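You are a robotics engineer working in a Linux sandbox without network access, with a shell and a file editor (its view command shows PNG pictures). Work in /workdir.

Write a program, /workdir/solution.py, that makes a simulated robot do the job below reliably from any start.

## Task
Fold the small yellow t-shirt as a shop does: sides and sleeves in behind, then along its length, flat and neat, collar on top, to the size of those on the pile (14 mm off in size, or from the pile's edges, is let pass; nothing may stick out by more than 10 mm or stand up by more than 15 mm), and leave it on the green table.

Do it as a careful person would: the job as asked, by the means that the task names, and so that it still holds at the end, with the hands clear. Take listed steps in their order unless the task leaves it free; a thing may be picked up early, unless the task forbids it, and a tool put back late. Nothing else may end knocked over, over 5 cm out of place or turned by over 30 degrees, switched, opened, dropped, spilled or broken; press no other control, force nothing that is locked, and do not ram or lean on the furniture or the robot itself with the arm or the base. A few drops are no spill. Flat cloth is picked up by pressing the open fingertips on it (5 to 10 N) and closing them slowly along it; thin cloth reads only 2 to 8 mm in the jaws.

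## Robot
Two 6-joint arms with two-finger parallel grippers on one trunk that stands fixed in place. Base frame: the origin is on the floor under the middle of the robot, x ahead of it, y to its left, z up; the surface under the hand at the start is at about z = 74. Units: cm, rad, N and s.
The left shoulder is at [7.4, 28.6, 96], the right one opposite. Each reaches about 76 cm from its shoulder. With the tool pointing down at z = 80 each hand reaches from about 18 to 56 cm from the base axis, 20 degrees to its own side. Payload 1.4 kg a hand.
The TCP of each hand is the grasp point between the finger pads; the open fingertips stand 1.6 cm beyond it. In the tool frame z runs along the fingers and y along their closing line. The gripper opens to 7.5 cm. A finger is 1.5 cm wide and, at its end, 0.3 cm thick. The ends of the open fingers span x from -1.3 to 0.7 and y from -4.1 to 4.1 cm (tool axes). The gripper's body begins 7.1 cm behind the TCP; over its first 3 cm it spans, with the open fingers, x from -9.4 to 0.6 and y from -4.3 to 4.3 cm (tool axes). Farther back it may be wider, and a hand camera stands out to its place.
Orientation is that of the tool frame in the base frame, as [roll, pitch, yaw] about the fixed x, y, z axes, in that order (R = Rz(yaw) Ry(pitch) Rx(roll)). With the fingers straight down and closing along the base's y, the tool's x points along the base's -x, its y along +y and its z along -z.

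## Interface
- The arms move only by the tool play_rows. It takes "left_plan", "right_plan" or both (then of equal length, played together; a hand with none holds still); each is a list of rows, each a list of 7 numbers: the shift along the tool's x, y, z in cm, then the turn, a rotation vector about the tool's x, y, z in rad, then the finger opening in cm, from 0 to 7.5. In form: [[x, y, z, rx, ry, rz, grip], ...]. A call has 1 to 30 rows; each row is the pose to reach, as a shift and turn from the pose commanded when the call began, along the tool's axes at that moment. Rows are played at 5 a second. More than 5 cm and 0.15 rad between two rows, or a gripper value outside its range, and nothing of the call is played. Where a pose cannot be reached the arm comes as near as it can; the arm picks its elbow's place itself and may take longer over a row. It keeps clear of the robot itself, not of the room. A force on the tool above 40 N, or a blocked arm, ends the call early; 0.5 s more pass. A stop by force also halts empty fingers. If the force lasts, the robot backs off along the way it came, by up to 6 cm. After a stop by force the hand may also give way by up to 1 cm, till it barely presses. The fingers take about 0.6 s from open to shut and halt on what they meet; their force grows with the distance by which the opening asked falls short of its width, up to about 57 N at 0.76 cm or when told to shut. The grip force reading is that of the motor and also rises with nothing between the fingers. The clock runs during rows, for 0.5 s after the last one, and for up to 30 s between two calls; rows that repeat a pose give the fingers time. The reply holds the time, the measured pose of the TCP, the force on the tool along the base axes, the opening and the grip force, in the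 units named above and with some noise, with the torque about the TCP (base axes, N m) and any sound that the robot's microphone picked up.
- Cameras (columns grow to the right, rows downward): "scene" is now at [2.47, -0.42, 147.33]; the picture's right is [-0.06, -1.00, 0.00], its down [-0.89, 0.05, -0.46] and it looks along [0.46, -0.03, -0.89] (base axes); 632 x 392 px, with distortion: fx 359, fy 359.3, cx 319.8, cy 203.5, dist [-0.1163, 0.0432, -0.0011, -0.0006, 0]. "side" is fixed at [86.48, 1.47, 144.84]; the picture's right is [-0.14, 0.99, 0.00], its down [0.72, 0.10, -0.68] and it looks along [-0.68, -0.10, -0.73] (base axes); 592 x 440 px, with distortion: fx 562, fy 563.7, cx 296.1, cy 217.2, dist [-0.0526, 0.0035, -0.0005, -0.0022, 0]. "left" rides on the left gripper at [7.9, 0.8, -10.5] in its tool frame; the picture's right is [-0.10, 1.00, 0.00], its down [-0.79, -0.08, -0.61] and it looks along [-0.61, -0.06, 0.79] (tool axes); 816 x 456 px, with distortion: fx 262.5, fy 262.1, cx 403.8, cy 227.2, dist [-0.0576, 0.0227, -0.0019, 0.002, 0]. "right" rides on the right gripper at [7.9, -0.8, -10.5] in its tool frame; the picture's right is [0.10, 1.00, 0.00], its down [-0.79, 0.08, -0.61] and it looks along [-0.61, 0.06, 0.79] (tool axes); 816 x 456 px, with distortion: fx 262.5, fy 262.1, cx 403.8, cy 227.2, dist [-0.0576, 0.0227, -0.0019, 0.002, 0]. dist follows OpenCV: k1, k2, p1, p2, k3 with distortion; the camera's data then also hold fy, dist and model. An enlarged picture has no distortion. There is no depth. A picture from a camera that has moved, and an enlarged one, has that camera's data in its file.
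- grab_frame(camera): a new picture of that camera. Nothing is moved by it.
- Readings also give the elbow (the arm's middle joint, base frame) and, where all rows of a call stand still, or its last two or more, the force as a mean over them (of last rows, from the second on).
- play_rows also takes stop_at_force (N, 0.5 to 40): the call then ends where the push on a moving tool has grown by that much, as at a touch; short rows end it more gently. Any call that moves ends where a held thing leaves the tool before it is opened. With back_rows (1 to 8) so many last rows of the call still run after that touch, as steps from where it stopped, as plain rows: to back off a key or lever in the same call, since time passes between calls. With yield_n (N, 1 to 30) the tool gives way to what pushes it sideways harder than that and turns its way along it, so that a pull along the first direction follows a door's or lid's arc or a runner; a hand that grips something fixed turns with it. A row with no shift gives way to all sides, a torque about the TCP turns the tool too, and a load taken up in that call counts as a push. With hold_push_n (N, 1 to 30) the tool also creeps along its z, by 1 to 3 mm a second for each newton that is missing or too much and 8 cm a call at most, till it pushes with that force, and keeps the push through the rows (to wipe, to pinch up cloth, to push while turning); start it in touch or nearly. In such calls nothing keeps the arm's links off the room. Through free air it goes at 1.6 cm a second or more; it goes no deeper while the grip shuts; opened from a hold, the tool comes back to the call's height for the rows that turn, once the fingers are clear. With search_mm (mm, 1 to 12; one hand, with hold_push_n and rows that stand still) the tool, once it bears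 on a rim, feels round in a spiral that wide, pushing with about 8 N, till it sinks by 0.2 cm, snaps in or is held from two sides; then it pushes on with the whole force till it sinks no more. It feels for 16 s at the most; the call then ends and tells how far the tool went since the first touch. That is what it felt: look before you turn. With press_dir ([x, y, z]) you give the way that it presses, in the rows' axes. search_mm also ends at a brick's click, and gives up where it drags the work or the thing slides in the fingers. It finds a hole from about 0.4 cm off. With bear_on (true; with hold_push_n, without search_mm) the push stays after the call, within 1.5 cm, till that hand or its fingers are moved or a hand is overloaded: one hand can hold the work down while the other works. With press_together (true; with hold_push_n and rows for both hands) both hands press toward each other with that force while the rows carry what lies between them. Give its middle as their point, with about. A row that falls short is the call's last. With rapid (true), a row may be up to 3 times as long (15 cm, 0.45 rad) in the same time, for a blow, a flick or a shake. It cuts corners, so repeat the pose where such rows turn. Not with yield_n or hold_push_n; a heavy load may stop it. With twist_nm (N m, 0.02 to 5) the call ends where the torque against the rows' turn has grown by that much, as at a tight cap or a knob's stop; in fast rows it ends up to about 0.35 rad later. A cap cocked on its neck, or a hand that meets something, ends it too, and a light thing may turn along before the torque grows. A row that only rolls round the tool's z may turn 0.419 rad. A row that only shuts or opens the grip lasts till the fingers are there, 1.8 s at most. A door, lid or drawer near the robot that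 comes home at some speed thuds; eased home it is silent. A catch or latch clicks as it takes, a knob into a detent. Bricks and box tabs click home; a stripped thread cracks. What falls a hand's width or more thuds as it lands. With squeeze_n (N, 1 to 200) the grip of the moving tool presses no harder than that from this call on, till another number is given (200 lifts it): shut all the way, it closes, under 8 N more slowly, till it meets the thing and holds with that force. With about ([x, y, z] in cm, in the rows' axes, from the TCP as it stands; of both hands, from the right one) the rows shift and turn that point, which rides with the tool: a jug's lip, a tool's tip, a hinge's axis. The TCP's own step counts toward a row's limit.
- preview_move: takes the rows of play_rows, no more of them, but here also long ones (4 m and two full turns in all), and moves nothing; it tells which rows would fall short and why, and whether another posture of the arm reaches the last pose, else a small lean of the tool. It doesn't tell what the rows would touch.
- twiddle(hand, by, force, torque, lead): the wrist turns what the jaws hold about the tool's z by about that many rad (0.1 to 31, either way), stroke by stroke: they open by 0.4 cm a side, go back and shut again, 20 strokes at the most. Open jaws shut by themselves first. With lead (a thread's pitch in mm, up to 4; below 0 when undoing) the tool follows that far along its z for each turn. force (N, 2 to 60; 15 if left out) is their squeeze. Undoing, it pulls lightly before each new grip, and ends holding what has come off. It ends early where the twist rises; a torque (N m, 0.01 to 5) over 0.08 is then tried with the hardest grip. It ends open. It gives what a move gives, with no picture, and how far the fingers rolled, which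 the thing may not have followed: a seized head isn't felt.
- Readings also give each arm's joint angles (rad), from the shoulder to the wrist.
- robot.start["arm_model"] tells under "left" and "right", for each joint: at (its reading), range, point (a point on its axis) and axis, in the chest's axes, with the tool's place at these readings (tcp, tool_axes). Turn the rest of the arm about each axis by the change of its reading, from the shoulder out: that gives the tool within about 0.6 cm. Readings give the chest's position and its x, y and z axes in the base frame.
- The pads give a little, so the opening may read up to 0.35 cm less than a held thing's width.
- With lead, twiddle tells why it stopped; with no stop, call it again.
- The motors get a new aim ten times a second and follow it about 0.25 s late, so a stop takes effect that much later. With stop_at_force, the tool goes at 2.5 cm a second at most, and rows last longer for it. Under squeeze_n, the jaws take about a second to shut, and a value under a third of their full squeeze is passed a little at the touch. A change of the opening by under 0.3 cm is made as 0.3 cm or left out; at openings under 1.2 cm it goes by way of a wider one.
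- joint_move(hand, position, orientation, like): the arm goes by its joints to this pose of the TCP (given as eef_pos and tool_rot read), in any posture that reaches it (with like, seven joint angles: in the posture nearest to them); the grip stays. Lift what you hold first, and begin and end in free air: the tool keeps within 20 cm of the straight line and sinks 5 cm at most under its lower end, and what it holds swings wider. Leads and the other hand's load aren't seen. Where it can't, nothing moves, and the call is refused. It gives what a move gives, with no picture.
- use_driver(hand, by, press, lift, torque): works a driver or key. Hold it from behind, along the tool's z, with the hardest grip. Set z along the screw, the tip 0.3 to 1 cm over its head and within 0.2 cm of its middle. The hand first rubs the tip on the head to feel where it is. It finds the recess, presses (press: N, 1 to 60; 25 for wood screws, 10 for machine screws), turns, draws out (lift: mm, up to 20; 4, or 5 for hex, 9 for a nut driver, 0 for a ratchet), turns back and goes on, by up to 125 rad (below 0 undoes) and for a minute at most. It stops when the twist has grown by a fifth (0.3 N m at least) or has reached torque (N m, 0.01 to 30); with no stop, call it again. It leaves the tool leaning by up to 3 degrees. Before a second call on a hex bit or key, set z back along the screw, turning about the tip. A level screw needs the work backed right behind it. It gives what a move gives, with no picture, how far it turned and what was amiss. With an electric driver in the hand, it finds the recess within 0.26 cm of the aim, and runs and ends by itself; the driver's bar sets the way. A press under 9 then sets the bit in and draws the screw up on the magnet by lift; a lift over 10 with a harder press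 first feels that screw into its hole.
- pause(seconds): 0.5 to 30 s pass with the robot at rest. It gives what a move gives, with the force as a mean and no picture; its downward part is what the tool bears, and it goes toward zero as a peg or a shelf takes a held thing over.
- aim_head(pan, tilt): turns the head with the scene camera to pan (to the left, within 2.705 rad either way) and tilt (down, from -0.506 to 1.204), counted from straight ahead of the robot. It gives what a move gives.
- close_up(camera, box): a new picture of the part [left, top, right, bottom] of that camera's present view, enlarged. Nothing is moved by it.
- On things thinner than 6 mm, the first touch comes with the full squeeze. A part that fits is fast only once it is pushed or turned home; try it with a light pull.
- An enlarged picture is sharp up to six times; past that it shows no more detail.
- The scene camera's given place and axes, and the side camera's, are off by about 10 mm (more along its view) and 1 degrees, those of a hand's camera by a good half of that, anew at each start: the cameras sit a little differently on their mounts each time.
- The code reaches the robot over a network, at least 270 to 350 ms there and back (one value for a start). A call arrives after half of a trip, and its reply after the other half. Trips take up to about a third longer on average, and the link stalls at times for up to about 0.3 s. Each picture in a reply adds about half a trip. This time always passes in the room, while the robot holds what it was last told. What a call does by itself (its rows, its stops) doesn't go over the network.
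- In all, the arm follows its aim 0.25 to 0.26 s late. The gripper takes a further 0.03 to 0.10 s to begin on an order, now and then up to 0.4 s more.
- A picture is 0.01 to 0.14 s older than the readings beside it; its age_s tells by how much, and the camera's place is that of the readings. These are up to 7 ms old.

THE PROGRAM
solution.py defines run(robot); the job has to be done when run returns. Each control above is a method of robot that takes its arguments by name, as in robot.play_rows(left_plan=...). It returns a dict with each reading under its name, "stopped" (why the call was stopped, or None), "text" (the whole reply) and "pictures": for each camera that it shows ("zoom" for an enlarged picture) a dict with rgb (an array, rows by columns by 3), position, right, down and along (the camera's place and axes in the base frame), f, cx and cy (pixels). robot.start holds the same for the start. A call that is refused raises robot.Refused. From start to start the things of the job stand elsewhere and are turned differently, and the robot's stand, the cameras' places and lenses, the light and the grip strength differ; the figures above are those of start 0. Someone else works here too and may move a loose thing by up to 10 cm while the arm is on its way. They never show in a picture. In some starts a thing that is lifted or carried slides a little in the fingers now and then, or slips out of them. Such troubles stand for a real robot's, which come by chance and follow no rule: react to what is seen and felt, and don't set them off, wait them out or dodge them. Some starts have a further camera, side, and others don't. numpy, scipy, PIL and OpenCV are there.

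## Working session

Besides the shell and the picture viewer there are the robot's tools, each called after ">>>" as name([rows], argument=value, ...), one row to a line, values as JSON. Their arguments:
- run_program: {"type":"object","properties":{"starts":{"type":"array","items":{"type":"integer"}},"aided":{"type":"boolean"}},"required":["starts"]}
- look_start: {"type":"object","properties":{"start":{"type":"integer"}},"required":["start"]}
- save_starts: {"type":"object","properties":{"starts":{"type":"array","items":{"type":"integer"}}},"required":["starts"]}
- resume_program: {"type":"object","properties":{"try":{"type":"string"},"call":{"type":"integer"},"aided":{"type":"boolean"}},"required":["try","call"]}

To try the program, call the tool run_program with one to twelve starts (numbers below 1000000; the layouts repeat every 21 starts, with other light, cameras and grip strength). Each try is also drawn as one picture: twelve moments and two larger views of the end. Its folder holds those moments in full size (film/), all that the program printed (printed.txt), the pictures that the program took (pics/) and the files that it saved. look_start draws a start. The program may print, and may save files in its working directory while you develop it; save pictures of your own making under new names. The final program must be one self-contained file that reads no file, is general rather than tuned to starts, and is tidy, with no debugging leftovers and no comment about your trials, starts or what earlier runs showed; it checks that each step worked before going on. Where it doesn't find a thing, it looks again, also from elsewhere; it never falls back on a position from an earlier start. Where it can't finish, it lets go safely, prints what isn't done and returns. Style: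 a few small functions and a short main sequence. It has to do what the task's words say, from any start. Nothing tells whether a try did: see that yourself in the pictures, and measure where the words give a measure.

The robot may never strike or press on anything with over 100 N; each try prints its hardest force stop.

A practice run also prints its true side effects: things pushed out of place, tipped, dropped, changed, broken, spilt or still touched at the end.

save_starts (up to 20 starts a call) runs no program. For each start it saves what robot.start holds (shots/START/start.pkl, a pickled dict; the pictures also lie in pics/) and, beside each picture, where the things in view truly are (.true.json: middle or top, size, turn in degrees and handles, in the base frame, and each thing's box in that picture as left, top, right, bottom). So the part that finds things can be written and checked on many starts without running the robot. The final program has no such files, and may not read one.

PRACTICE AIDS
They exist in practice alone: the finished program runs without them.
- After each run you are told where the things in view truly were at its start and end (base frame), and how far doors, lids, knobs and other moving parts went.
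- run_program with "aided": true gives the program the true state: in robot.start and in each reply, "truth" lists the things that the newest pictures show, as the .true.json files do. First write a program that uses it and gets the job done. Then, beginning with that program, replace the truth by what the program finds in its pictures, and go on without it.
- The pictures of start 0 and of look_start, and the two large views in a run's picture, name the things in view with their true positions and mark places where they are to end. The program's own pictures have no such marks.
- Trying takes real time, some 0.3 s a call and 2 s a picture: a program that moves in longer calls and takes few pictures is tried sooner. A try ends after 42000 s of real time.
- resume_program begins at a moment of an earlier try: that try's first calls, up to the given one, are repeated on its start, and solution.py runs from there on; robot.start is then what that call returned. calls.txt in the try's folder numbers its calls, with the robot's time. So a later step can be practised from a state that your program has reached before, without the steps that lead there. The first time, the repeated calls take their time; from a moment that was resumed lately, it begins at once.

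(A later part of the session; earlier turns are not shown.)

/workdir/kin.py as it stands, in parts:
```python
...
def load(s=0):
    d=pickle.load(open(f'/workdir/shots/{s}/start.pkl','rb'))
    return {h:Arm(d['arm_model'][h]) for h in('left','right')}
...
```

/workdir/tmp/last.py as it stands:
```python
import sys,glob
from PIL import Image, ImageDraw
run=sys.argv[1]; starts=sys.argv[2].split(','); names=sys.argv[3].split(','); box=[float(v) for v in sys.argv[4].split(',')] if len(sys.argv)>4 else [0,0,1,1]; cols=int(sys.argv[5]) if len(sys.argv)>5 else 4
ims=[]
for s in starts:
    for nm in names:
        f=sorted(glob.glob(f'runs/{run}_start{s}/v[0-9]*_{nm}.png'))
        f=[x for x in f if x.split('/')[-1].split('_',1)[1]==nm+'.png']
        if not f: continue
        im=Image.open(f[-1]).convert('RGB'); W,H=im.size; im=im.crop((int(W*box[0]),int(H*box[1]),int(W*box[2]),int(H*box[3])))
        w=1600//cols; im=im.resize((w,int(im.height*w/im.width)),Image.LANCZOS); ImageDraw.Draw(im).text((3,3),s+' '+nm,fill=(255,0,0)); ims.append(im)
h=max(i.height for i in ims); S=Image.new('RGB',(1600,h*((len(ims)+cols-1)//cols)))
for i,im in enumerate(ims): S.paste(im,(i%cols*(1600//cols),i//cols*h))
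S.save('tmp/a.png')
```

View /workdir/tmp/b.png

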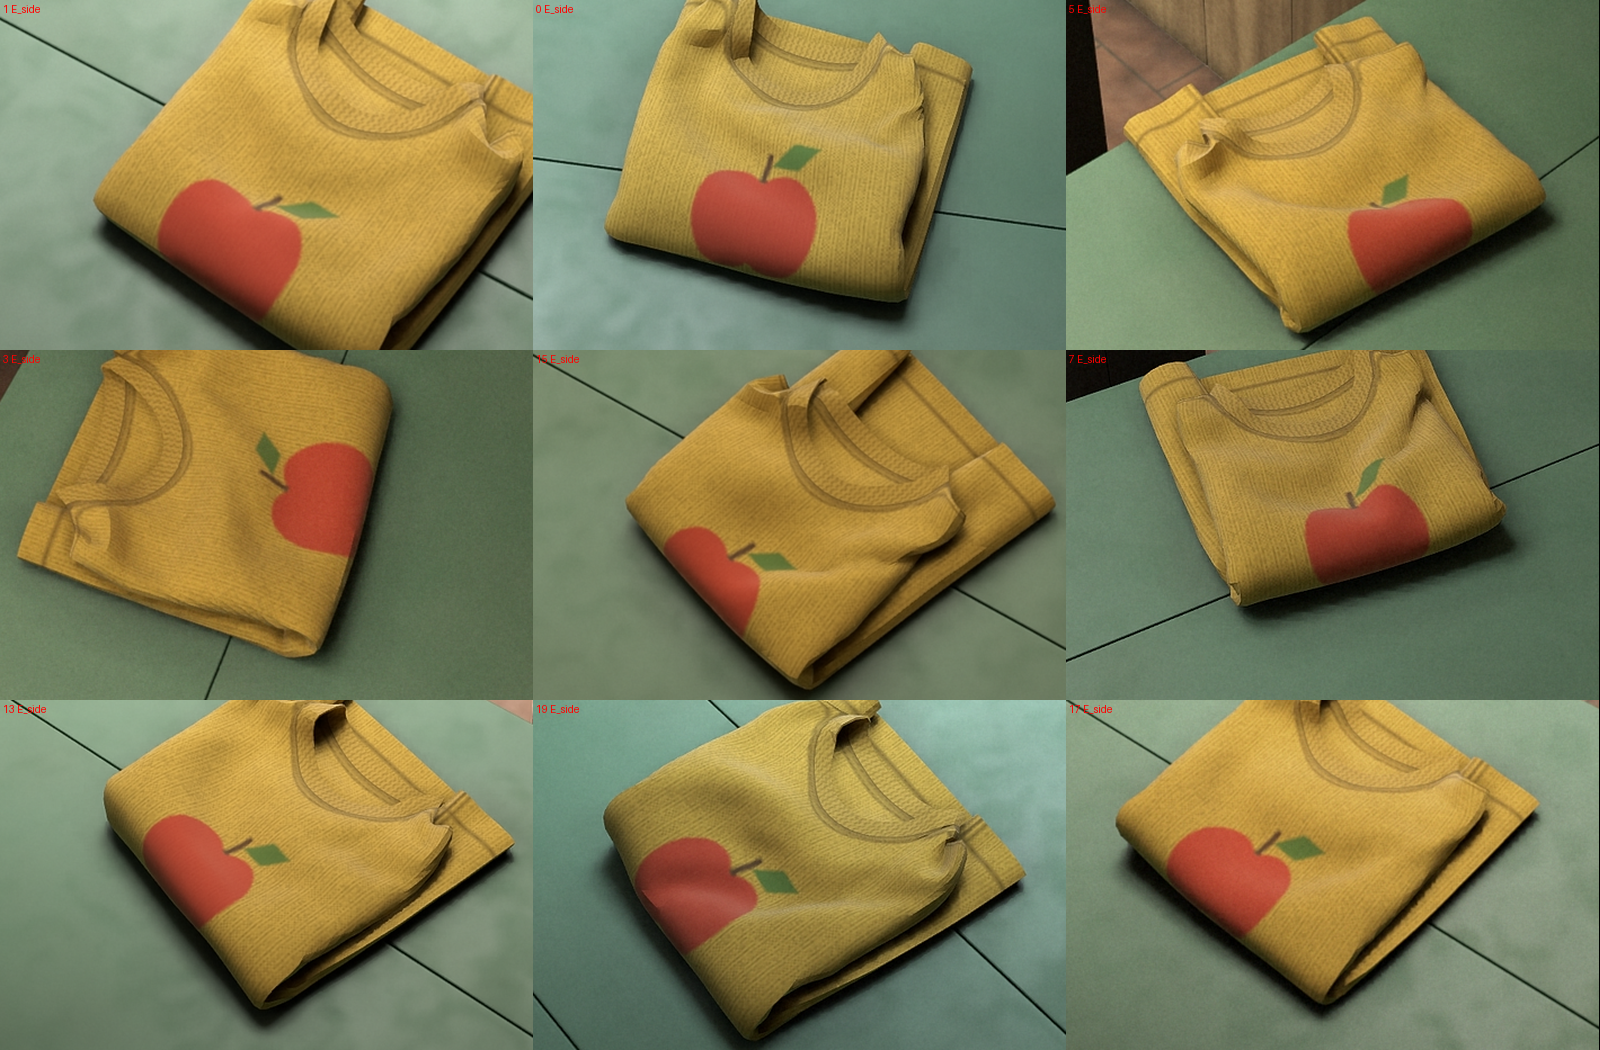

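View /workdir/tmp/a.png

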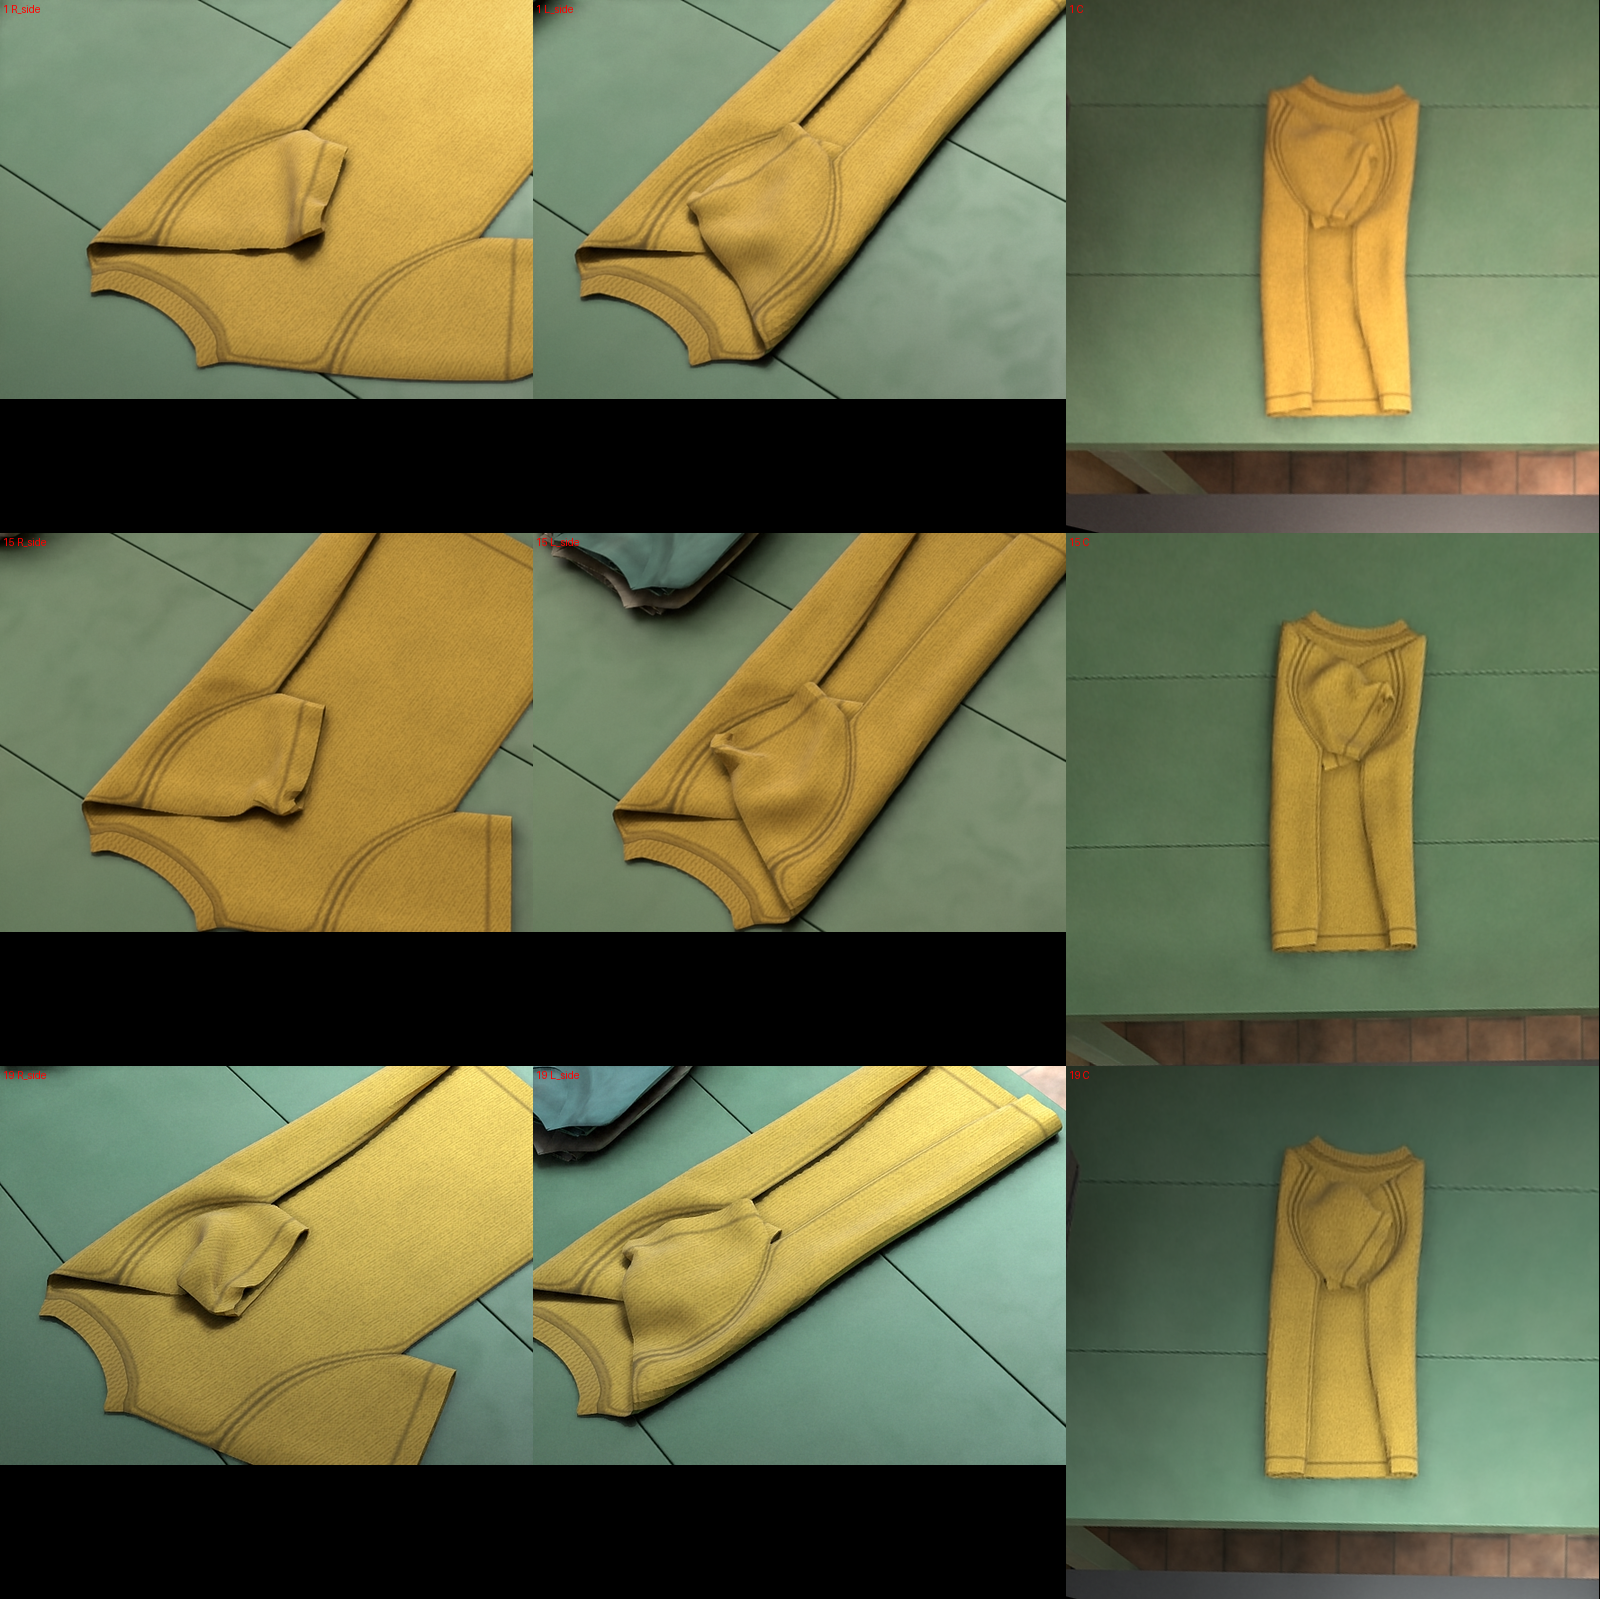

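```bash
cd /workdir; python3 tmp/last.py 017 7,19,17 E_top_side,E_top,E_low,E_held 0,0,1,1 4; for s in 1 0 5 3 15 7 6 13 19 17 10 11; do echo "$s $(grep -E 'RELOOK C|HEM|TOP shift|LOW shift|PICK \{|END \{' runs/017_start$s/log.txt | sed -E 's/array//g; s/ +/ /g; s/(left|right|short|shift|RELOOK)//g' | tr -d "'()" | tr '\n' '|')"; done
```

```text
1   C [27.58 1.39 -0.08 1. ] off [ 0.58 1.39 -0.08 0. ] 0.93| PICK {: [32.72, 5.5 ], : [32.92, -5.41]}| HEM [35.56 1.08 -0.09 1. ] 0.91  -0.6 {: [31.76, 5.68], : [31.84, -5.66]}| TOP  [-0.34 0.16 -0.03 0. ] 0.99| LOW  [-0.42 -0.15 0.01 0. ] 0.88| END {: [3.87, 5.73, 3.78, 5.82], : [ 3.73, -6.22, 3.58, -6.29]}|
0   C [27.42 1.24 -0.04 1. ] off [ 0.42 1.24 -0.04 0. ] 0.99| PICK {: [32.85, 4.56], : [32.92, -4.76]}| HEM [35.92 1.34 -0.05 1. ] 1.0  -0.9 {: [31.43, 5.17], : [31.48, -5.66]}| TOP  [-0.2 0.15 -0.02 0. ] 1.0| LOW  [-0.47 -0.08 -0.03 0. ] 0.85| END {: [3.87, 5.41, 3.65, 5.42], : [ 3.63, -5.91, 3.58, -5.9 ]}|
5   C [27.46 -0.44 -0.02 1. ] off [ 0.46 -0.44 -0.02 0. ] 0.99| PICK {: [32.65, 5.53], : [32.6 , -5.06]}| HEM [35.71 -1.23 -0. 1. ] 1.0  -0.7 {: [31.42, 6.79], : [31.26, -5.5 ]}| TOP  [-0.06 -0.14 0. 0. ] 0.98| LOW  [-0.58 0.15 -0.04 0. ] 0.84| END {: [4.05, 6.99, 3.85, 7.11], : [ 3.93, -6.12, 3.9 , -6.28]}|
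3   C [26.96 0.05 -0.02 1. ] off [-0.04 0.05 -0.02 0. ] 1.0| PICK {: [33.35, 5.43], : [33.21, -5.56]}| HEM [36.5 -2.36 0.05 1. ] 0.98  -1.5 {: [31.79, 5.73], : [31.16, -5.46]}| TOP  [-0.02 -0.11 0. 0. ] 1.0| LOW  [-0.21 -0.18 0.01 0. ] 1.0| END {: [3.07, 7.01, 3.15, 6.98], : [ 3.44, -5.3 , 3.29, -5.21]}|
15   C [27.41 0.02 -0.06 1. ] off [ 0.41 0.02 -0.06 0. ] 0.99| PICK {: [33.6 , 4.52], : [32.74, -5.38]}| HEM [35.73 0.69 -0.09 1. ] 1.0  -0.7 {: [32.31, 4.94], : [31.83, -6.05]}| TOP  [-0.41 0.41 -0.03 0. ] 0.99| LOW  [-1.98 1.16 -0.1 0. ] 0.88| END {: [2.88, 5.69, 2.9 , 5.59], : [ 3.75, -6.31, 3.76, -6.31]}|
7   C [27.33 2.01 -0.06 1. ] off [ 0.33 2.01 -0.06 0. ] 0.99| PICK {: [33.48, 4.7 ], : [32.97, -4.99]}| HEM [36.36 2.18 -0.08 1. ] 1.0  -1.4 {: [31.77, 5.62], : [31.28, -5.88]}| TOP  [ 0. 0.06 -0.01 0. ] 1.0| LOW  [-0.84 -1.38 -0.01 0. ] 0.78| END {: [3.25, 6.27, 3.02, 6.35], : [ 3.46, -6.2 , 3.53, -6.13]}|
6   C [28.13 7.76 -0.44 1. ] off [ 1.13 7.76 -0.44 0. ] 0.94| PICK {: [31.64, 5.36], : [32.98, -4.86]}| HEM [36.97 6.84 -0.53 1. ] 0.99  -2.0 {: [29.72, 5.87], : [31.61, -3.84]}| TOP  [-0.02 0.06 -0.01 0. ] 1.0| LOW  [-0.05 0.45 -0.06 0. ] 0.98| END {: [13.53, 5.13, 4.86, 5.48], : [10.43, -5.2 , 3.52, -5.94]}|
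13   C [27.11 1.37 -0.05 1. ] off [ 0.11 1.37 -0.05 0. ] 1.0| PICK {: [32.82, 5.11], : [32.77, -5.45]}| HEM [37.52 3.78 -0.16 1. ] 1.0  -2.5 {: [29.94, 5.95], : [30.98, -5.62]}| TOP  [-0.05 -0.04 0. 0. ] 1.0| LOW  [-0.3 -0.86 -0.01 0. ] 0.81| END {: [3.71, 6.28, 3.68, 6.3 ], : [ 3.79, -6.29, 3.73, -6.26]}|
19   C [28.1 -0.05 -0.07 1. ] off [ 1.1 -0.05 -0.07 0. ] 0.97| PICK {: [33.36, 5.22], : [32.81, -4.91]}| HEM [36.86 1.76 -0.14 1. ] 1.0  -1.9 {: [31.11, 5.88], : [31.37, -5.77]}| TOP  [ 0. 0.09 -0. 0. ] 1.0| LOW  [-0.14 -0.17 0. 0. ] 0.88| END {: [3.18, 6.46, 3.14, 6.67], : [ 3.76, -6. , 3.69, -6.26]}|
17   C [28.06 0.4 -0.07 1. ] off [ 1.06 0.4 -0.07 0. ] 0.98| PICK {: [32.42, 5.62], : [33.37, -5.2 ]}| HEM [37.22 -0.16 -0.08 1. ] 1.0  -2.2 {: [30.03, 6.11], : [31.16, -4.72]}| TOP  [ 0.01 0.3 -0.01 0. ] 1.0| LOW  [ 0.01 0.27 -0. 0. ] 0.72| END {: [4.27, 6.33, 4.08, 6.33], : [ 3.15, -5.57, 3.13, -5.68]}|
10   C [27.56 0.35 -0.01 1. ] off [ 0.56 0.35 -0.01 0. ] 0.84| PICK {: [33.18, 5.73], : [33.2 , -5.02]}| HEM [38.09 -1.78 0.06 1. ] 0.97  -1.0 {: [32.45, 6.1 ], : [31.42, -6.15]}| TOP  [-0.03 -0.01 -0. 0. ] 1.0| LOW  [-0.13 0.12 0.01 0. ] 1.0| END {: [3.29, 9.03, 3.32, 8.89], : [ 3.34, -3.65, 3.3 , -3.86]}|
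11   C [27.1 0.78 -0.02 1. ] off [ 0.1 0.78 -0.02 0. ] 1.0| PICK {: [33.12, 5.31], : [33.14, -5.12]}| HEM [35.15 -1.16 0.05 1. ] 0.89  -0.1 {: [32.68, 5.82], : [31.77, -6.65]}| TOP  [-0.05 0.22 0. 0. ] 0.75| LOW  [-0.02 0.48 -0. 0. ] 0.87| END {: [3.45, 6.11, 3.38, 6.22], : [ 3.38, -6.91, 3.36, -7.01]}|
```

View /workdir/tmp/a.png

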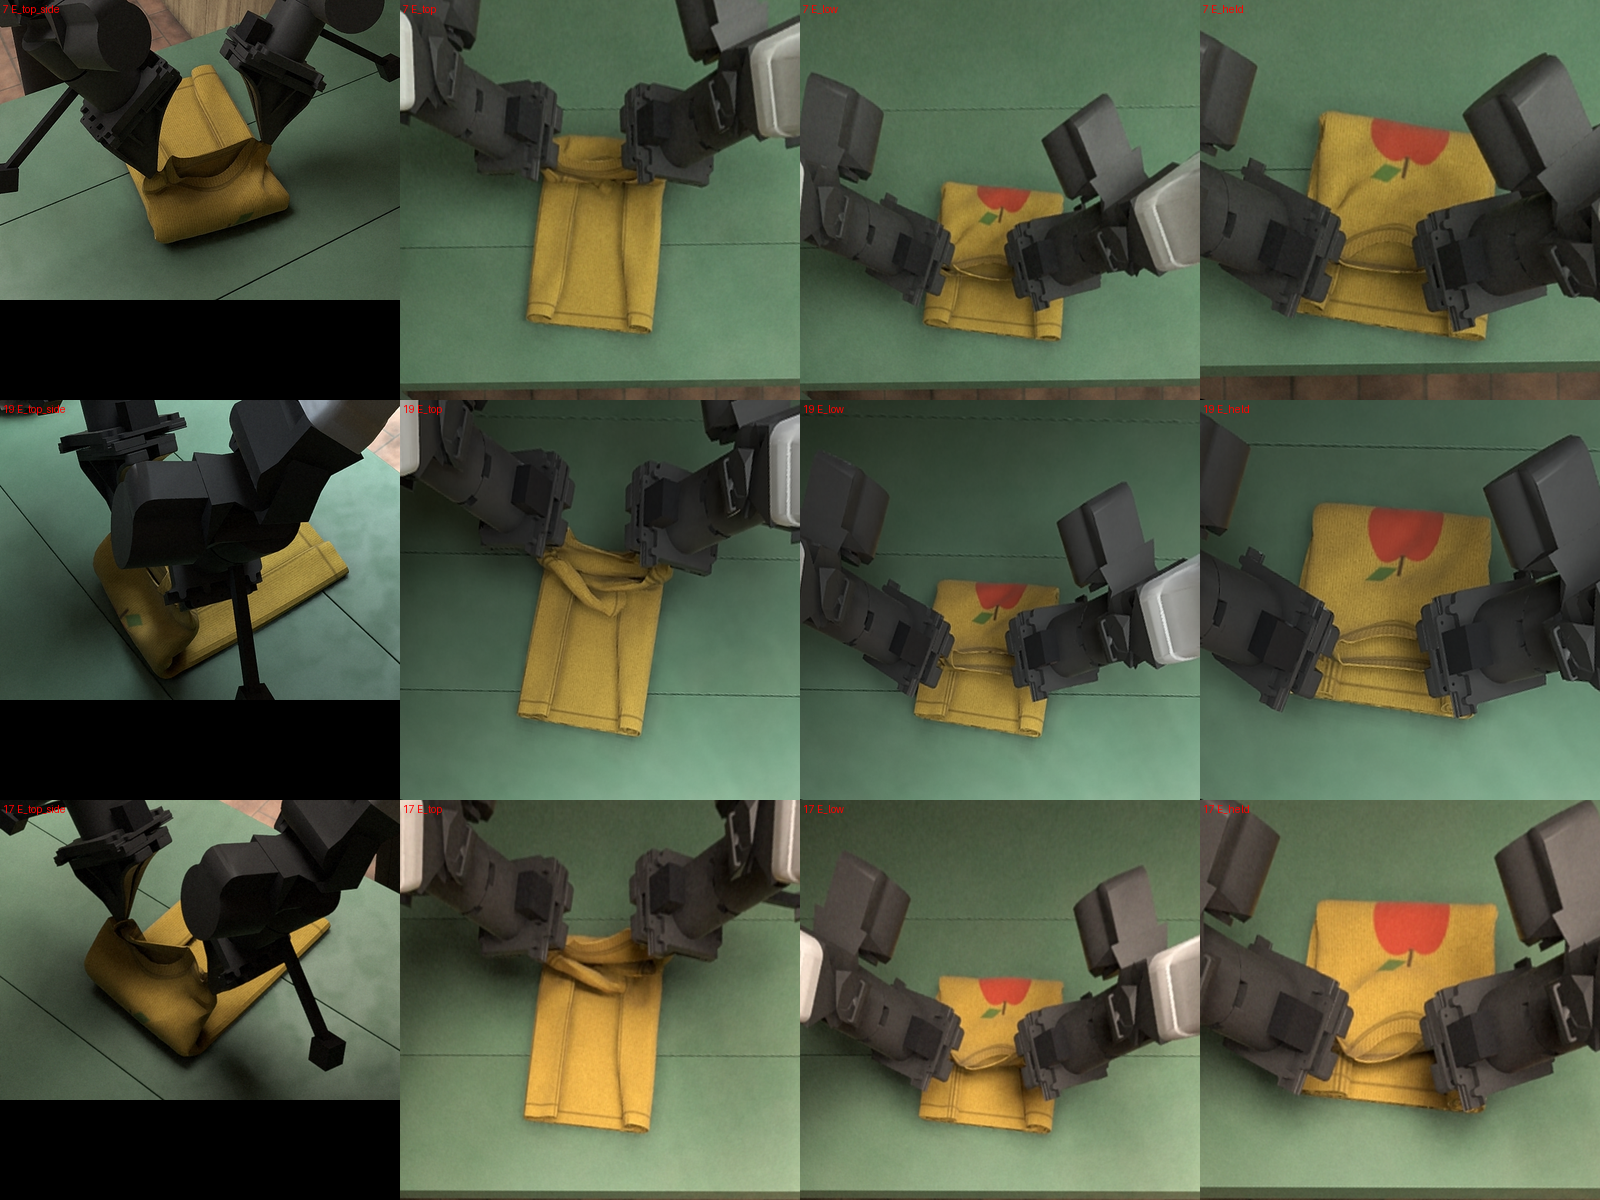

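```bash
cd /workdir; python3 tmp/last.py 017 6,10,5 R,B,L,C,E_lift 0.1,0.1,0.9,0.9 5; for s in 6 10; do sed -n '/FOLD 1/,/RELOOK C/p' runs/017_start$s/log.txt | grep -E "PICK|HELD|END|DONE|slide|rest|press|more|RELOOK|!" | cut -c1-120; done; python3 - <<'E'
import pickle,numpy as np,cv2,json,glob
exec(open('/workdir/lib.py').read())
ims=[]
for s in (0,3,7,15):
    st=pickle.load(open(f'/workdir/shots/{s}/start.pkl','rb')); T=json.load(open(glob.glob(f'/workdir/shots/{s}/pics/*side*.true.json')[0]))
    T=T if isinstance(T,list) else T.get('things',T)
    o=[t for t in T if 'folded' in t['name']]
    if s==0: print(o)
E
```

```text
[97s/2276] press r tip [59.03 -5.44 74.47] F [1.7, 1.2, 6.8] w 4.03 ff 0.1 
   sight right Lpress at [58.75 -5.84 74.25] off [-2.25 -1.09  0.19] turn [ 1.9 -2.1  1. ] q 1.00 n 238
   PICK [25.4  19.08] shift [0.21 0.33 0.03 0.  ] 0.99
   HELD 0.58 2.77 z 3.9 LINE [10.6   8.36] 0.99
   HELD 1.46 2.32 z 2.4 LINE [9.54 8.28] 0.99
   HELD 2.53 1.99 z 3.9 LINE [8.14 8.13] 0.99
   END 2.7 1.53
   RELOOK L [ 34.7  -27.42   0.06   1.  ] off [ 0.04 -0.03  0.    0.  ] 1.0
   DONE L [6.55 7.99]
[130s/3354] press r tip [ 51.16 -26.23  74.  ] F [-1.7, -1.1, 6.9] w 3.97 ff 0.1 
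[135s/3580] slide r tip [46.46  1.33 74.19] F [4.0, 1.0, 5.5] w 3.97 ff 0.0 
[137s/3629] rest r tip [43.56  0.55 74.14] F [3.5, 2.8, 4.7] w 4.0 ff 0.0 
   RELOOK C [28.13  7.76 -0.44  1.  ] off [ 1.13  7.76 -0.44  0.  ] 0.94
[96s/2349] press r tip [60.4  -5.39 74.54] F [1.2, 0.5, 4.6] w 4.0 ff 0.0 
   sight right Lpress at [60.59 -5.64 74.15] off [ 1.32 -1.38 -0.1 ] turn [ 1.9 -4.   2.7] q 0.89 n 256
      ! ['stopped in row 2 (right hand): the held thing left the tool; the commanded pose is now the measured one']
[106s/2550] press r tip [60.81 -5.42 74.53] F [0.6, 0.8, 6.4] w 3.97 ff 0.1 
   sight right Lpress at [60.56 -6.24 74.04] off [ 0.56 -2.54 -0.23] turn [ 1.8 -5.3  4.6] q 0.83 n 226
   PICK [25.34 18.54] shift [0.02 0.19 0.03 0.  ] 1.0
   HELD 0.29 2.2 z 3.7 LINE [9.   8.37] 0.81
   HELD 0.92 2.33 z 3.7 LINE [8.93 8.83] 0.89
   HELD 1.49 2.23 z 3.6 LINE [8.94 8.87] 0.89
   HELD 2.04 2.04 z 3.8 LINE [9.34 8.75] 0.9
   HELD 2.97 1.83 z 3.8 LINE [8.73 8.61] 0.89
   END 2.88 1.31
   RELOOK L [ 37.85 -28.66   0.12   1.  ] off [ 0.12  0.13 -0.    0.  ] 0.89
   DONE L [8.75 8.75]
[138s/3444] press r tip [ 54.61 -26.57  73.83] F [-0.5, -0.9, 7.2] w 3.86 ff 0.0 
[144s/3620] slide r tip [46.81  1.19 74.23] F [3.1, 0.7, 5.8] w 3.86 ff 0.1 
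[145s/3660] rest r tip [44.1   0.5  74.22] F [3.2, 2.3, 5.9] w 3.86 ff 0.0 
   RELOOK C [27.56  0.35 -0.01  1.  ] off [ 0.56  0.35 -0.01  0.  ] 0.84
[{'name': 'folded teal t-shirt', 'centre': [41.4, -57.4, 77.0], 'size': [16.3, 17.8, 2.0], 'yaw': -83.0, 'tilt': 0, 'foot_top_z': [76.0, 78.0], 'box': [-6, 219, 20, 295]}, {'name': 'folded white t-shirt', 'centre': [42.6, -57.6, 75.0], 'size': [16.3, 17.8, 2.0], 'yaw': -85.0, 'tilt': 0, 'foot_top_z': [73.8, 76.2], 'box': [-6, 234, 21, 306]}]
```

View /workdir/tmp/a.png

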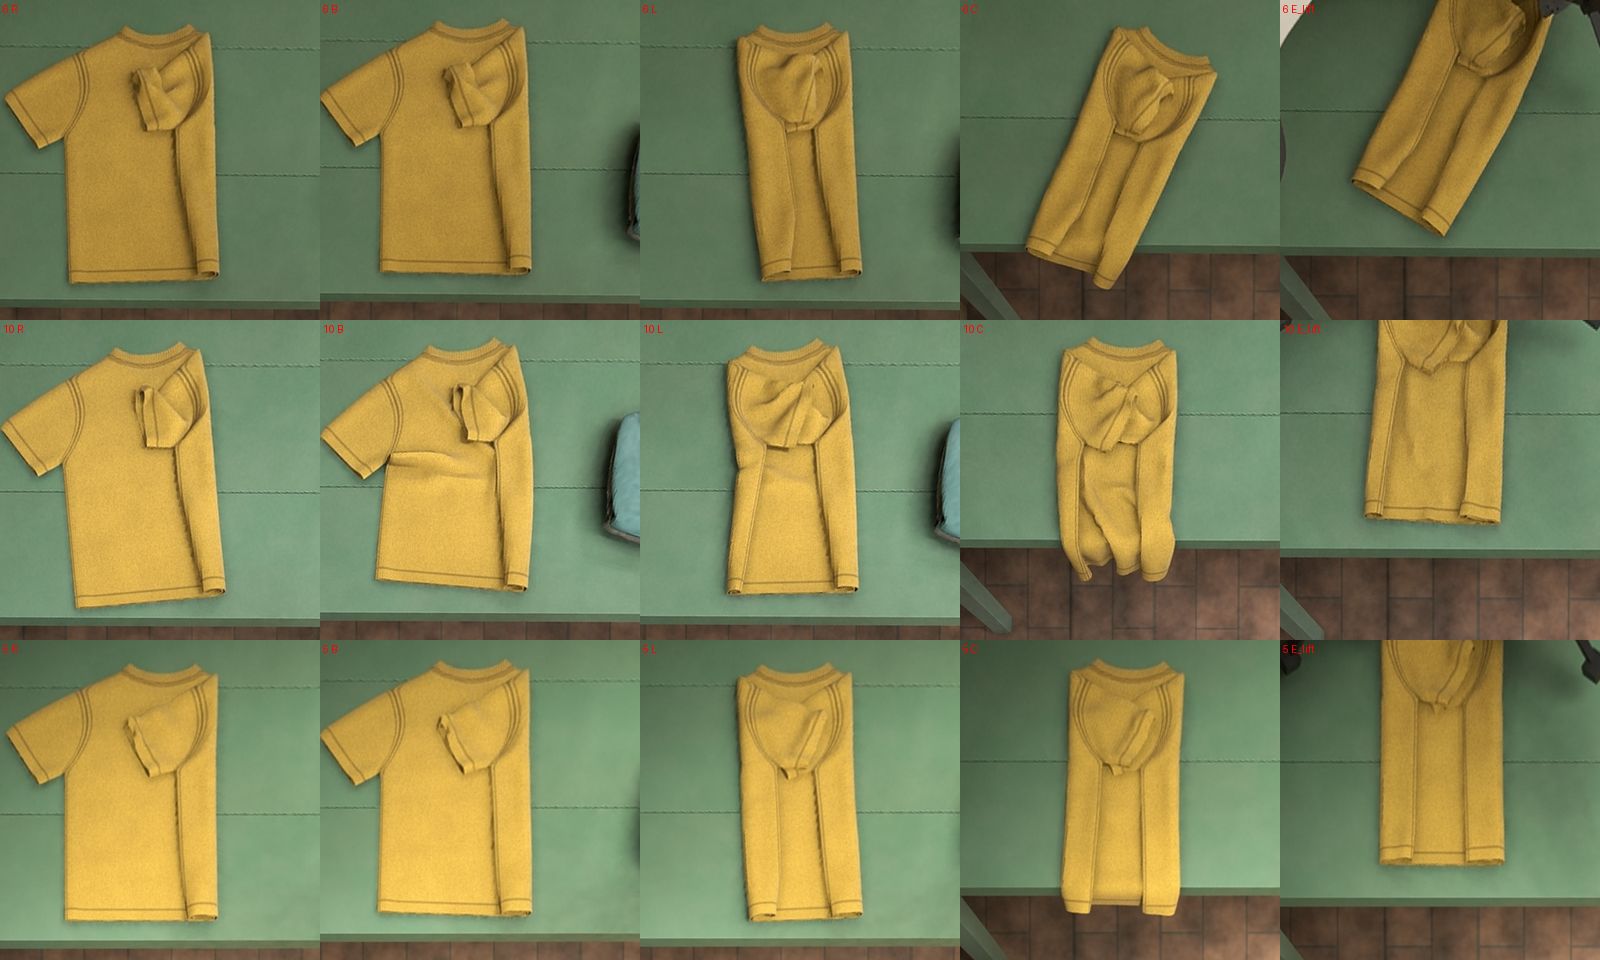

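```bash
cd /workdir; for s in 1 0 5 3 15 7 6 13 19 17 10 11; do echo "$s $(grep -E 'SURVEY|RELOOK (A|R|B|L)' runs/017_start$s/log.txt | sed -E 's/ +/ /g; s/RELOOK//; s/SURVEY//; s/ 1\. \]/]/g; s/ 0\. \]/]/g' | sed -E 's/^ *([RL]) (\[[^]]*\]) off.*/\1 \2/' | tr '\n' '|')"; done;  for s in 1 0 5 3 15 7 6 13 19 17 10 11; do echo "$s $(awk '/SLIDE/{f=1} /RELOOK/{f=0} f' runs/017_start$s/log.txt | grep -E ' (press|more|slide|rest) r' | sed -E 's/.*\] (press|more|slide|rest) r tip.*F \[([^]]*)\].*/\1 \2/' | awk '{printf "%s%s ",substr($1,1,1),$4}')"; done; sed -n '/DONE R/,/RELOOK B/p' runs/017_start10/log.txt | cut -c1-130; grep -h "sight" runs/017_start*/log.txt | grep -oE "q [0-9.]+" | sort | uniq -c | awk '{printf "%s:%s ",$3,$1}'
```

```text
1  [ 30.03 -26.22 0.16] 1.0 edge 26.6 pile -53.4|  A [ 28. -21.6 0.] off [ 0.37 -0.6 0.] 1.0|R [ 28.33 -22.25 0.01]|  B [ 28.1 -27.7 0.02] off [0.46 0.3 0.02] 0.93|L [ 28.02 -27.72 0.03]|
0  [ 32.39 -24.16 0.11] 1.0 edge 28.3 pile -49.2|  A [ 29.37 -20.64 -0.01] off [ 0.11 0.36 -0.01] 1.0|R [ 29.58 -21.03 -0.01]|  B [ 29.48 -27.52 0.01] off [0.22 0.48 0.01] 0.9|L [ 29.44 -27.55 0.03]|
5  [ 36.9 -23.01 0.07] 1.0 edge 32.4 pile -50.3|  A [ 33.74 -21.02 0.] off [ 0.3 -0.02 0.] 1.0|R [ 34.38 -22.36 0.01]|  B [ 33.97 -27.54 0.02] off [0.52 0.46 0.02] 0.92|L [ 34.14 -27.47 0.06]|
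3  [36.11 -5.72 -0.11] 1.0 edge 31.2 pile -38.1|  A [ 32.22 -12.04 0.11] off [ 0.03 -0.91 0.11] 1.0|R [ 32.61 -12.75 0.11]|  B [ 32.59 -25.16 0.07] off [0.4 0.97 0.07] 0.52|L [ 32.98 -25.08 0.19]|
15  [ 25.11 -13.54 0.14] 1.0 edge 23.1 pile -34.6|  A [24.01 -8.03 -0.01] off [-0.1 -0.4 -0.01] 1.0|R [24.07 -8.21 -0.02]|  B [ 24.36 -21.61 0.01] off [0.25 1.01 0.01] 0.91|L [ 24.31 -21.82 0.05]|
7  [ 34.37 -13.58 0.04] 1.0 edge 30.8 pile -43.3|  A [ 32.35 -17.17 0.15] off [ 0.51 -0.87 0.15] 1.0|R [ 32.55 -17.45 0.16]|  B [ 32.15 -27.78 0.02] off [0.32 0.22 0.02] 0.84|L [ 32.15 -27.7 0.03]|
6  [ 38.31 -25.96 0.22] 1.0 edge 32.7 pile -47.7|  A [ 34.16 -20.68 0.02] off [0.42 0.01 0.02] 1.0|R [ 34.49 -21.55 0.04]|  B [ 34.41 -27.77 0.04] off [0.67 0.23 0.04] 0.87|L [ 34.7 -27.42 0.06]|
13  [37.5 -7.65 -0.07] 1.0 edge 30.3 pile -41.8|  A [ 31.65 -16.24 0.19] off [ 0.3 -1.47 0.19] 1.0|R [ 32.24 -17.03 0.22]|  B [ 31.95 -28. 0.03] off [0.61 0. 0.03] 0.85|L [ 31.97 -28.03 0.06]|
19  [ 27.82 -10.32 -0.02] 1.0 edge 24.8 pile -36.9|  A [26.26 -9.55 -0.04] off [ 0.5 0.33 -0.04] 1.0|R [ 26.58 -10.22 -0.04]|  B [ 25.62 -23.95 -0.01] off [-0.14 0.92 -0.01] 0.89|L [ 25.61 -24.08 0.04]|
17  [38.49 -4.84 -0.05] 1.0 edge 30.1 pile -39.4|  A [ 31.42 -13.83 0.22] off [ 0.31 -1.44 0.22] 1.0|R [ 31.97 -14.63 0.22]|  B [ 31.48 -26.58 0.04] off [0.37 0.81 0.04] 0.91|L [ 31.87 -25.91 0.06]|
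10  [ 43.47 -14.83 -0.07] 1.0 edge 36.1 pile -44.8|  A [ 37.12 -18.49 0.07] off [ 0.03 -0.73 0.07] 1.0|R [ 37.87 -19.81 0.1]|  B [ 37.64 -29.1 0.1] off [ 0.55 -1.1 0.1] 0.52|L [ 37.85 -28.66 0.12]|
11  [ 37.46 -24.98 0.2] 1.0 edge 33.9 pile -43.6|  A [ 35.26 -16.5 -0.06] off [ 0.32 0.06 -0.06] 1.0|R [ 35.35 -16.74 -0.07]|  B [ 35.42 -27.3 0.01] off [0.48 0.7 0.01] 0.91|L [ 35.45 -27.27 0.03]|
1 p10.5 s10.7 r11.7 p6.4 s9.7 r10.0 p6.4 s7.3 r7.6 
0 p7.2 s11.5 r11.8 p6.0 s8.5 r10.0 p6.6 s6.1 r5.8 
5 p6.7 s9.3 r8.8 p4.0 m6.3 s9.4 r10.3 p7.7 s5.3 r5.4 
3 p5.4 s9.8 r10.8 p4.3 m7.1 s10.2 r10.4 p7.7 s6.0 r6.4 
15 p9.6 s8.1 r7.1 p2.3 m6.1 s9.0 r9.6 p6.7 s3.9 r8.8 
7 p8.2 s11.8 r11.2 p4.8 s9.2 r9.0 p7.3 s5.7 r6.6 
6 p7.8 s9.2 r10.1 p6.1 s5.6 r7.7 p6.9 s5.5 r4.7 
13 p5.4 s9.6 r11.5 p5.0 s7.4 r9.4 p5.8 s6.5 r6.1 
19 p8.8 s12.0 r11.5 p6.1 s10.4 r9.1 p5.8 s3.4 r5.4 
17 p5.6 s9.4 r9.3 p5.6 s8.0 r8.9 p5.2 s4.7 r4.9 
10 p4.2 m7.8 s10.4 r11.8 p9.8 s9.0 r8.6 p7.2 s5.8 r5.9 
11 p7.4 s7.6 r9.4 p0.7 m6.9 s7.2 r6.7 p7.9 s4.5 r4.2 
   DONE R [7.33 7.61]
SLIDE [ 37.87 -19.81   0.1    1.  ] to [ 37.09 -28.     0.     1.  ]
[73s/2055] over r tip [ 54.52 -16.33  79.08] F [0.6, 0.6, 0.8] w 4.0 ff 0.1 
   sight right  at [ 54.81 -16.25  79.15] off [ 1.62 -0.95  0.35] turn [ 1.5 -1.3 -2.1] q 1.00 n 223
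[76s/2064] near r tip [ 54.91 -16.56  75.97] F [2.4, 0.7, -0.4] w 4.0 ff 0.0 
[77s/2101] press r tip [ 54.62 -16.59  74.44] F [-0.5, 0.4, 9.8] w 4.0 ff 0.0 
[80s/2169] slide r tip [ 56.14 -24.67  74.43] F [2.5, 3.7, 9.0] w 3.97 ff 0.0 
[81s/2209] rest r tip [ 55.36 -26.71  74.39] F [2.6, 2.7, 8.6] w 3.97 ff 0.2 
[83s/2240] lift r tip [ 54.93 -26.73  81.31] F [-0.2, -0.3, -0.8] w 4.0 ff 0.1 
[86s/2248] go l tip [30.19 23.94 96.14] F [1.2, 0.1, 0.1] w 7.51 ff 0.0 
[86s/2248] go r tip [ 18.35 -53.8   96.13] F [-0.3, 1.1, -0.7] w 4.0 ff 0.0 
   truth B {'corners': [[59.2, -5.0, 74.3], [38.5, -12.2, 74.4], [36.9, -32.9, 75.3], [70.5, -31.2, 74.6]], 'top_z': 76.5, 'own_co
   RELOOK B [ 37.64 -29.1    0.1    1.  ] off [ 0.55 -1.1   0.1   0.  ] 0.52
0.72:1 0.75:1 0.77:2 0.78:1 0.82:2 0.83:7 0.84:1 0.85:3 0.86:2 0.87:4 0.88:2 0.89:5 0.90:4 0.91:5 0.92:7 0.93:4 0.94:3 0.95:4 0.96:7 0.97:22 0.98:21 0.99:32 1.00:80 
```

```bash
cd /workdir; cat runs/*/log.txt | grep '^      !' | sed -E 's/[0-9.]+/N/g' | sort | uniq -c | sort -rn | cut -c1-330 | head -12; head -12 runs/017_start1/calls.txt | cut -c1-200; cat runs/017_start1/printed.txt; for s in 1 0 5 3 15 7 6 13 19 17 10 11; do echo "$s $(grep -E 'tipv' runs/017_start$s/log.txt | tr -s ' ' | tr '\n' ' ') $(grep -E 'MISS' runs/017_start$s/log.txt | sed -E "s/array//g; s/ +/ /g; s/(left|right|MISS)//g; s/, -?0\. *\]/]/g" | tr -d "'(){}:" | tr '\n' '|')"; done; cat tmp/pinches.py | head -20; cat exp_dry.py | head -30
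```

```text
      9       ! ['right hand out of reach, approached as far as the arm can: row N (row N: joint N at its end (N is at the shoulder); short by N cm and N rad)']
      8       ! ["right hand out of reach, approached as far as the arm can: row N (row N: the arm can't take that pose from this posture; short by N cm and N rad)"]
      5       ! ['left hand out of reach, approached as far as the arm can: row N (row N: joint N at its end (N is at the shoulder); short by N cm and N rad)']
      4       ! ['right hand out of reach, approached as far as the arm can: row N (row N: the arm is stretched; short by N cm and N rad)']
      3       ! ['stopped in row N (right hand): the held thing left the tool; the commanded pose is now the measured one']
1 2.5 s play_rows
2 4.1 s aim_head
3 4.4 s grab_frame
4 4.9 s close_up
5 8.1 s play_rows
6 8.4 s grab_frame
7 11.4 s play_rows
8 14.2 s play_rows
9 14.5 s grab_frame
10 18.7 s play_rows
11 19.0 s grab_frame
12 20.7 s play_rows
1  tipv left [-7.95 0.1 12.2 ]  tipv right [-7.48 1.11 11.91]     [-0.03, 0.06]|   [-0.31, -0.19]|   [-0.48, 0.52],  [-0.37, 0.19]|
0  tipv left [-7.19 -0.83 11.76]  tipv right [-7.84 0.65 12.32]     [-0.26, 0.18]|   [ 0.27, -0.05]|   [-0.21, 0.17],  [-0.25, -0.46]|
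5  tipv left [-6.94 -0.98 12.27]  tipv right [-8.26 0.51 12.99]     [ 0.57, -0.63]|   [ 0.3 , -0.17]|   [-0.05, 0.27]|   [-0.22, 0.34],  [-0.24, -0.39]|
3  tipv left [-6.8 -0.45 12.06]  tipv right [-8.09 0.7 12.58]     [-0.08, -0.16]|   [-0.38, 0.21]|   [-0.11, 0.19]|   [-0.01, 0.46]|   [-0.05, 0.07]|   [ 0.03, 0.07],  [-0.51, -0.47]|
15  tipv left [-7.33 -1.1 11.97]  tipv right [-7.1 0.84 12.2 ]     [-0.19, -0.29]|   [-0.01, 0.1 ]|   [-0.53, 1.05],  [-0.08, -0.39]|
7  tipv left [-7.16 -0.43 11.53]  tipv right [-7.19 0.78 11.8 ]     [ 0.54, 0.11]|   [-0.05, 0.13]|   [-0.5 , 0.64],  [-0.19, -0.68]|
6  tipv left [-7.96 -0.87 13.17]  tipv right [-6.49 1.08 11.19]     [-0.11, -0.09]|   [-0.01, 0.32]|   [ 1.04, 1.62],  [-0.77, -0.22]|   [ 0.74, 1.56]|   [ 0.71, 2.27]|   [ 0.67, 0.35]|
13  tipv left [-6.76 -0.81 11.72]  tipv right [-8.08 1.34 13.52]     [ 0.4 , 0.19]|   [-0.04, 0.17]|   [-1.29, 0.29],  [-0.49, -0.16]|   [-0.45, 0.2 ]|
19  tipv left [-7.5 -0.96 12.21]  tipv right [-7.2 0.77 12.71]     [-0.05, -0.33]|   [-0.35, 0.37]|   [-0.68, 0.21],  [-0.33, -0.12]|
17  tipv left [-7.59 -1.04 12.73]  tipv right [-7.15 0.57 11.93]     [ 0.12, -0.25]|   [-0.61, 0.39]|   [ 0.47, 0.13]|   [-0.95, 0.99],  [-0.36, -0.08]|   [ 0.39, -0.03]|
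10  tipv left [-7.51 -0.23 11.22]  tipv right [-6.29 0.88 11.7 ]     [ 0.06, -0.07]|   [-0.05, 0.26]|   [-0.39, 0.52]|   [-0.35, 0.52],  [-0.15, -0.61]|
11  tipv left [-7.65 -0.99 12.9 ]  tipv right [-7.33 1.14 11.5 ]     [ 0.04, -0.17]|   [-0. , 0.24]|   [-0.36, 0.45],  [-0.33, -0.72]|
import sys,re,glob,numpy as np
np.set_printoptions(precision=1,suppress=True)
nums=lambda t:np.array([float(x) for x in re.findall(r'-?\d+\.?\d*',t)])
rows=[]
for d in sorted(glob.glob(f'runs/{sys.argv[1]}_start*')):
    last={};st=None;th=0
    for l in open(d+'/log.txt'):
        if 'RELOOK' in l: th=nums(re.search(r'\[(.*?)\]',l)[1])[2]
        if l.startswith('FOLD'): n=nums(l); st='R' if n[0]<0 else 'L'; az={'r':th+(0.15 if st=='L' else 0)}; sg={'r':n[0]}; tilt=n[1]
        if l.startswith('LAST'): st='E'; a=np.radians(nums(l.split('(')[1])[0]); az={'l':th-a,'r':th+a}; sg={'l':1,'r':-1}; tilt=np.degrees(a).round()
        m=re.match(r'\[.*?\] (\w+) ([lr]) tip \[(.*?)\] F \[(.*?)\] w (\S+) ff (\S+)',l)
        if not m: continue
        tag,h,p,F,w=m[1],m[2],nums(m[3]),nums(m[4]),float(m[5])
        if tag=='shut':
            q=last[h]; out=sg[h]*np.array([-np.sin(az[h]),np.cos(az[h])]); fw=np.array([np.cos(az[h]),np.sin(az[h])]); dp=p-q[0]
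            cur=locals().setdefault('cur',{}); cur[h]=f"{st}{h} {d.split('start')[1]:>2} t{tilt} Fz {q[1][2]:.1f}->{F[2]:.1f} in {-dp[:2]@out:.1f} fwd {dp[:2]@fw:+.1f} dz {dp[2]:+.1f} w {w}"
        if tag=='up': rows.append(cur[h]+f' {w}'+(' XXX' if w<0.02 else ''))
        last[h]=(p,F)
print('\n'.join(sorted(rows)))
def rows(b,h,poses):
    p0,R0,_=b.cmd[h]; t0=p0-R0.apply(TIP)
    return [[float(v) for v in np.r_[R0.inv().apply(p-R.apply(TIP)-t0),(R0.inv()*R).as_rotvec(),4.0]] for p,R in poses]
SG={'left':1,'right':-1}
def run(robot):
    b=Bot(robot); park(b); b.head([45,0])
    def pose(h,x,s,z,az,t,lean=0): return np.array([x,SG[h]*s,TZ+z]),Rot.from_rotvec([0,-lean,0])*tool(-SG[h]*np.radians(az),t)
    b.go({h:[pose(h,52,10,12,60,0.6)+(4.0,)] for h in SG},4.5)
    for c in [(60,6,1,60,.6),(60,5,1,60,.6),(60,4,1,60,.6),(60,6,1,45,.6),(60,6,1,45,.5),(60,5,1,45,.5),(60,6,1,30,.5),(58,6,1,75,.6),(58,5,1,75,.6),(56,6,1,90,.5),(56,5,1,90,.5),(56,6,1,90,.4),(58,5.5,18,60,.6),(58,5.5,18,60,.6,.3),
              (45,5.5,12,90,.6,.2),(38,6,3,90,.55,.45),(38,6,3,120,.6,.45),(38,6,3,120,.7,.45),(31,6,3,90,.55,.45),(31,6,3,90,.55,.7),(31,6,3,110,.6,.45),(31,6,3,120,.7,.45),(28,6,3,90,.55,.45)]:
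        r=robot.preview_move(**{h+'_plan':rows(b,h,[pose(h,*c)]) for h in SG})
        log(c,[round(slack(h,*pose(h,*c))[0],2) for h in SG],r['text'][:300].replace('\n',' / '))
    b.go({h:[pose(h,60,6,6,60,0.6)] for h in SG},3); b.snap('scene','pick'); b.snap('side','pick'); b.snap('left','pick')
    b.go({h:[pose(h,45,6,12,80,0.6,.2),pose(h,33,6,6,100,0.6,.45)] for h in SG},3); b.snap('scene','place'); b.snap('side','place'); b.snap('left','place')
```

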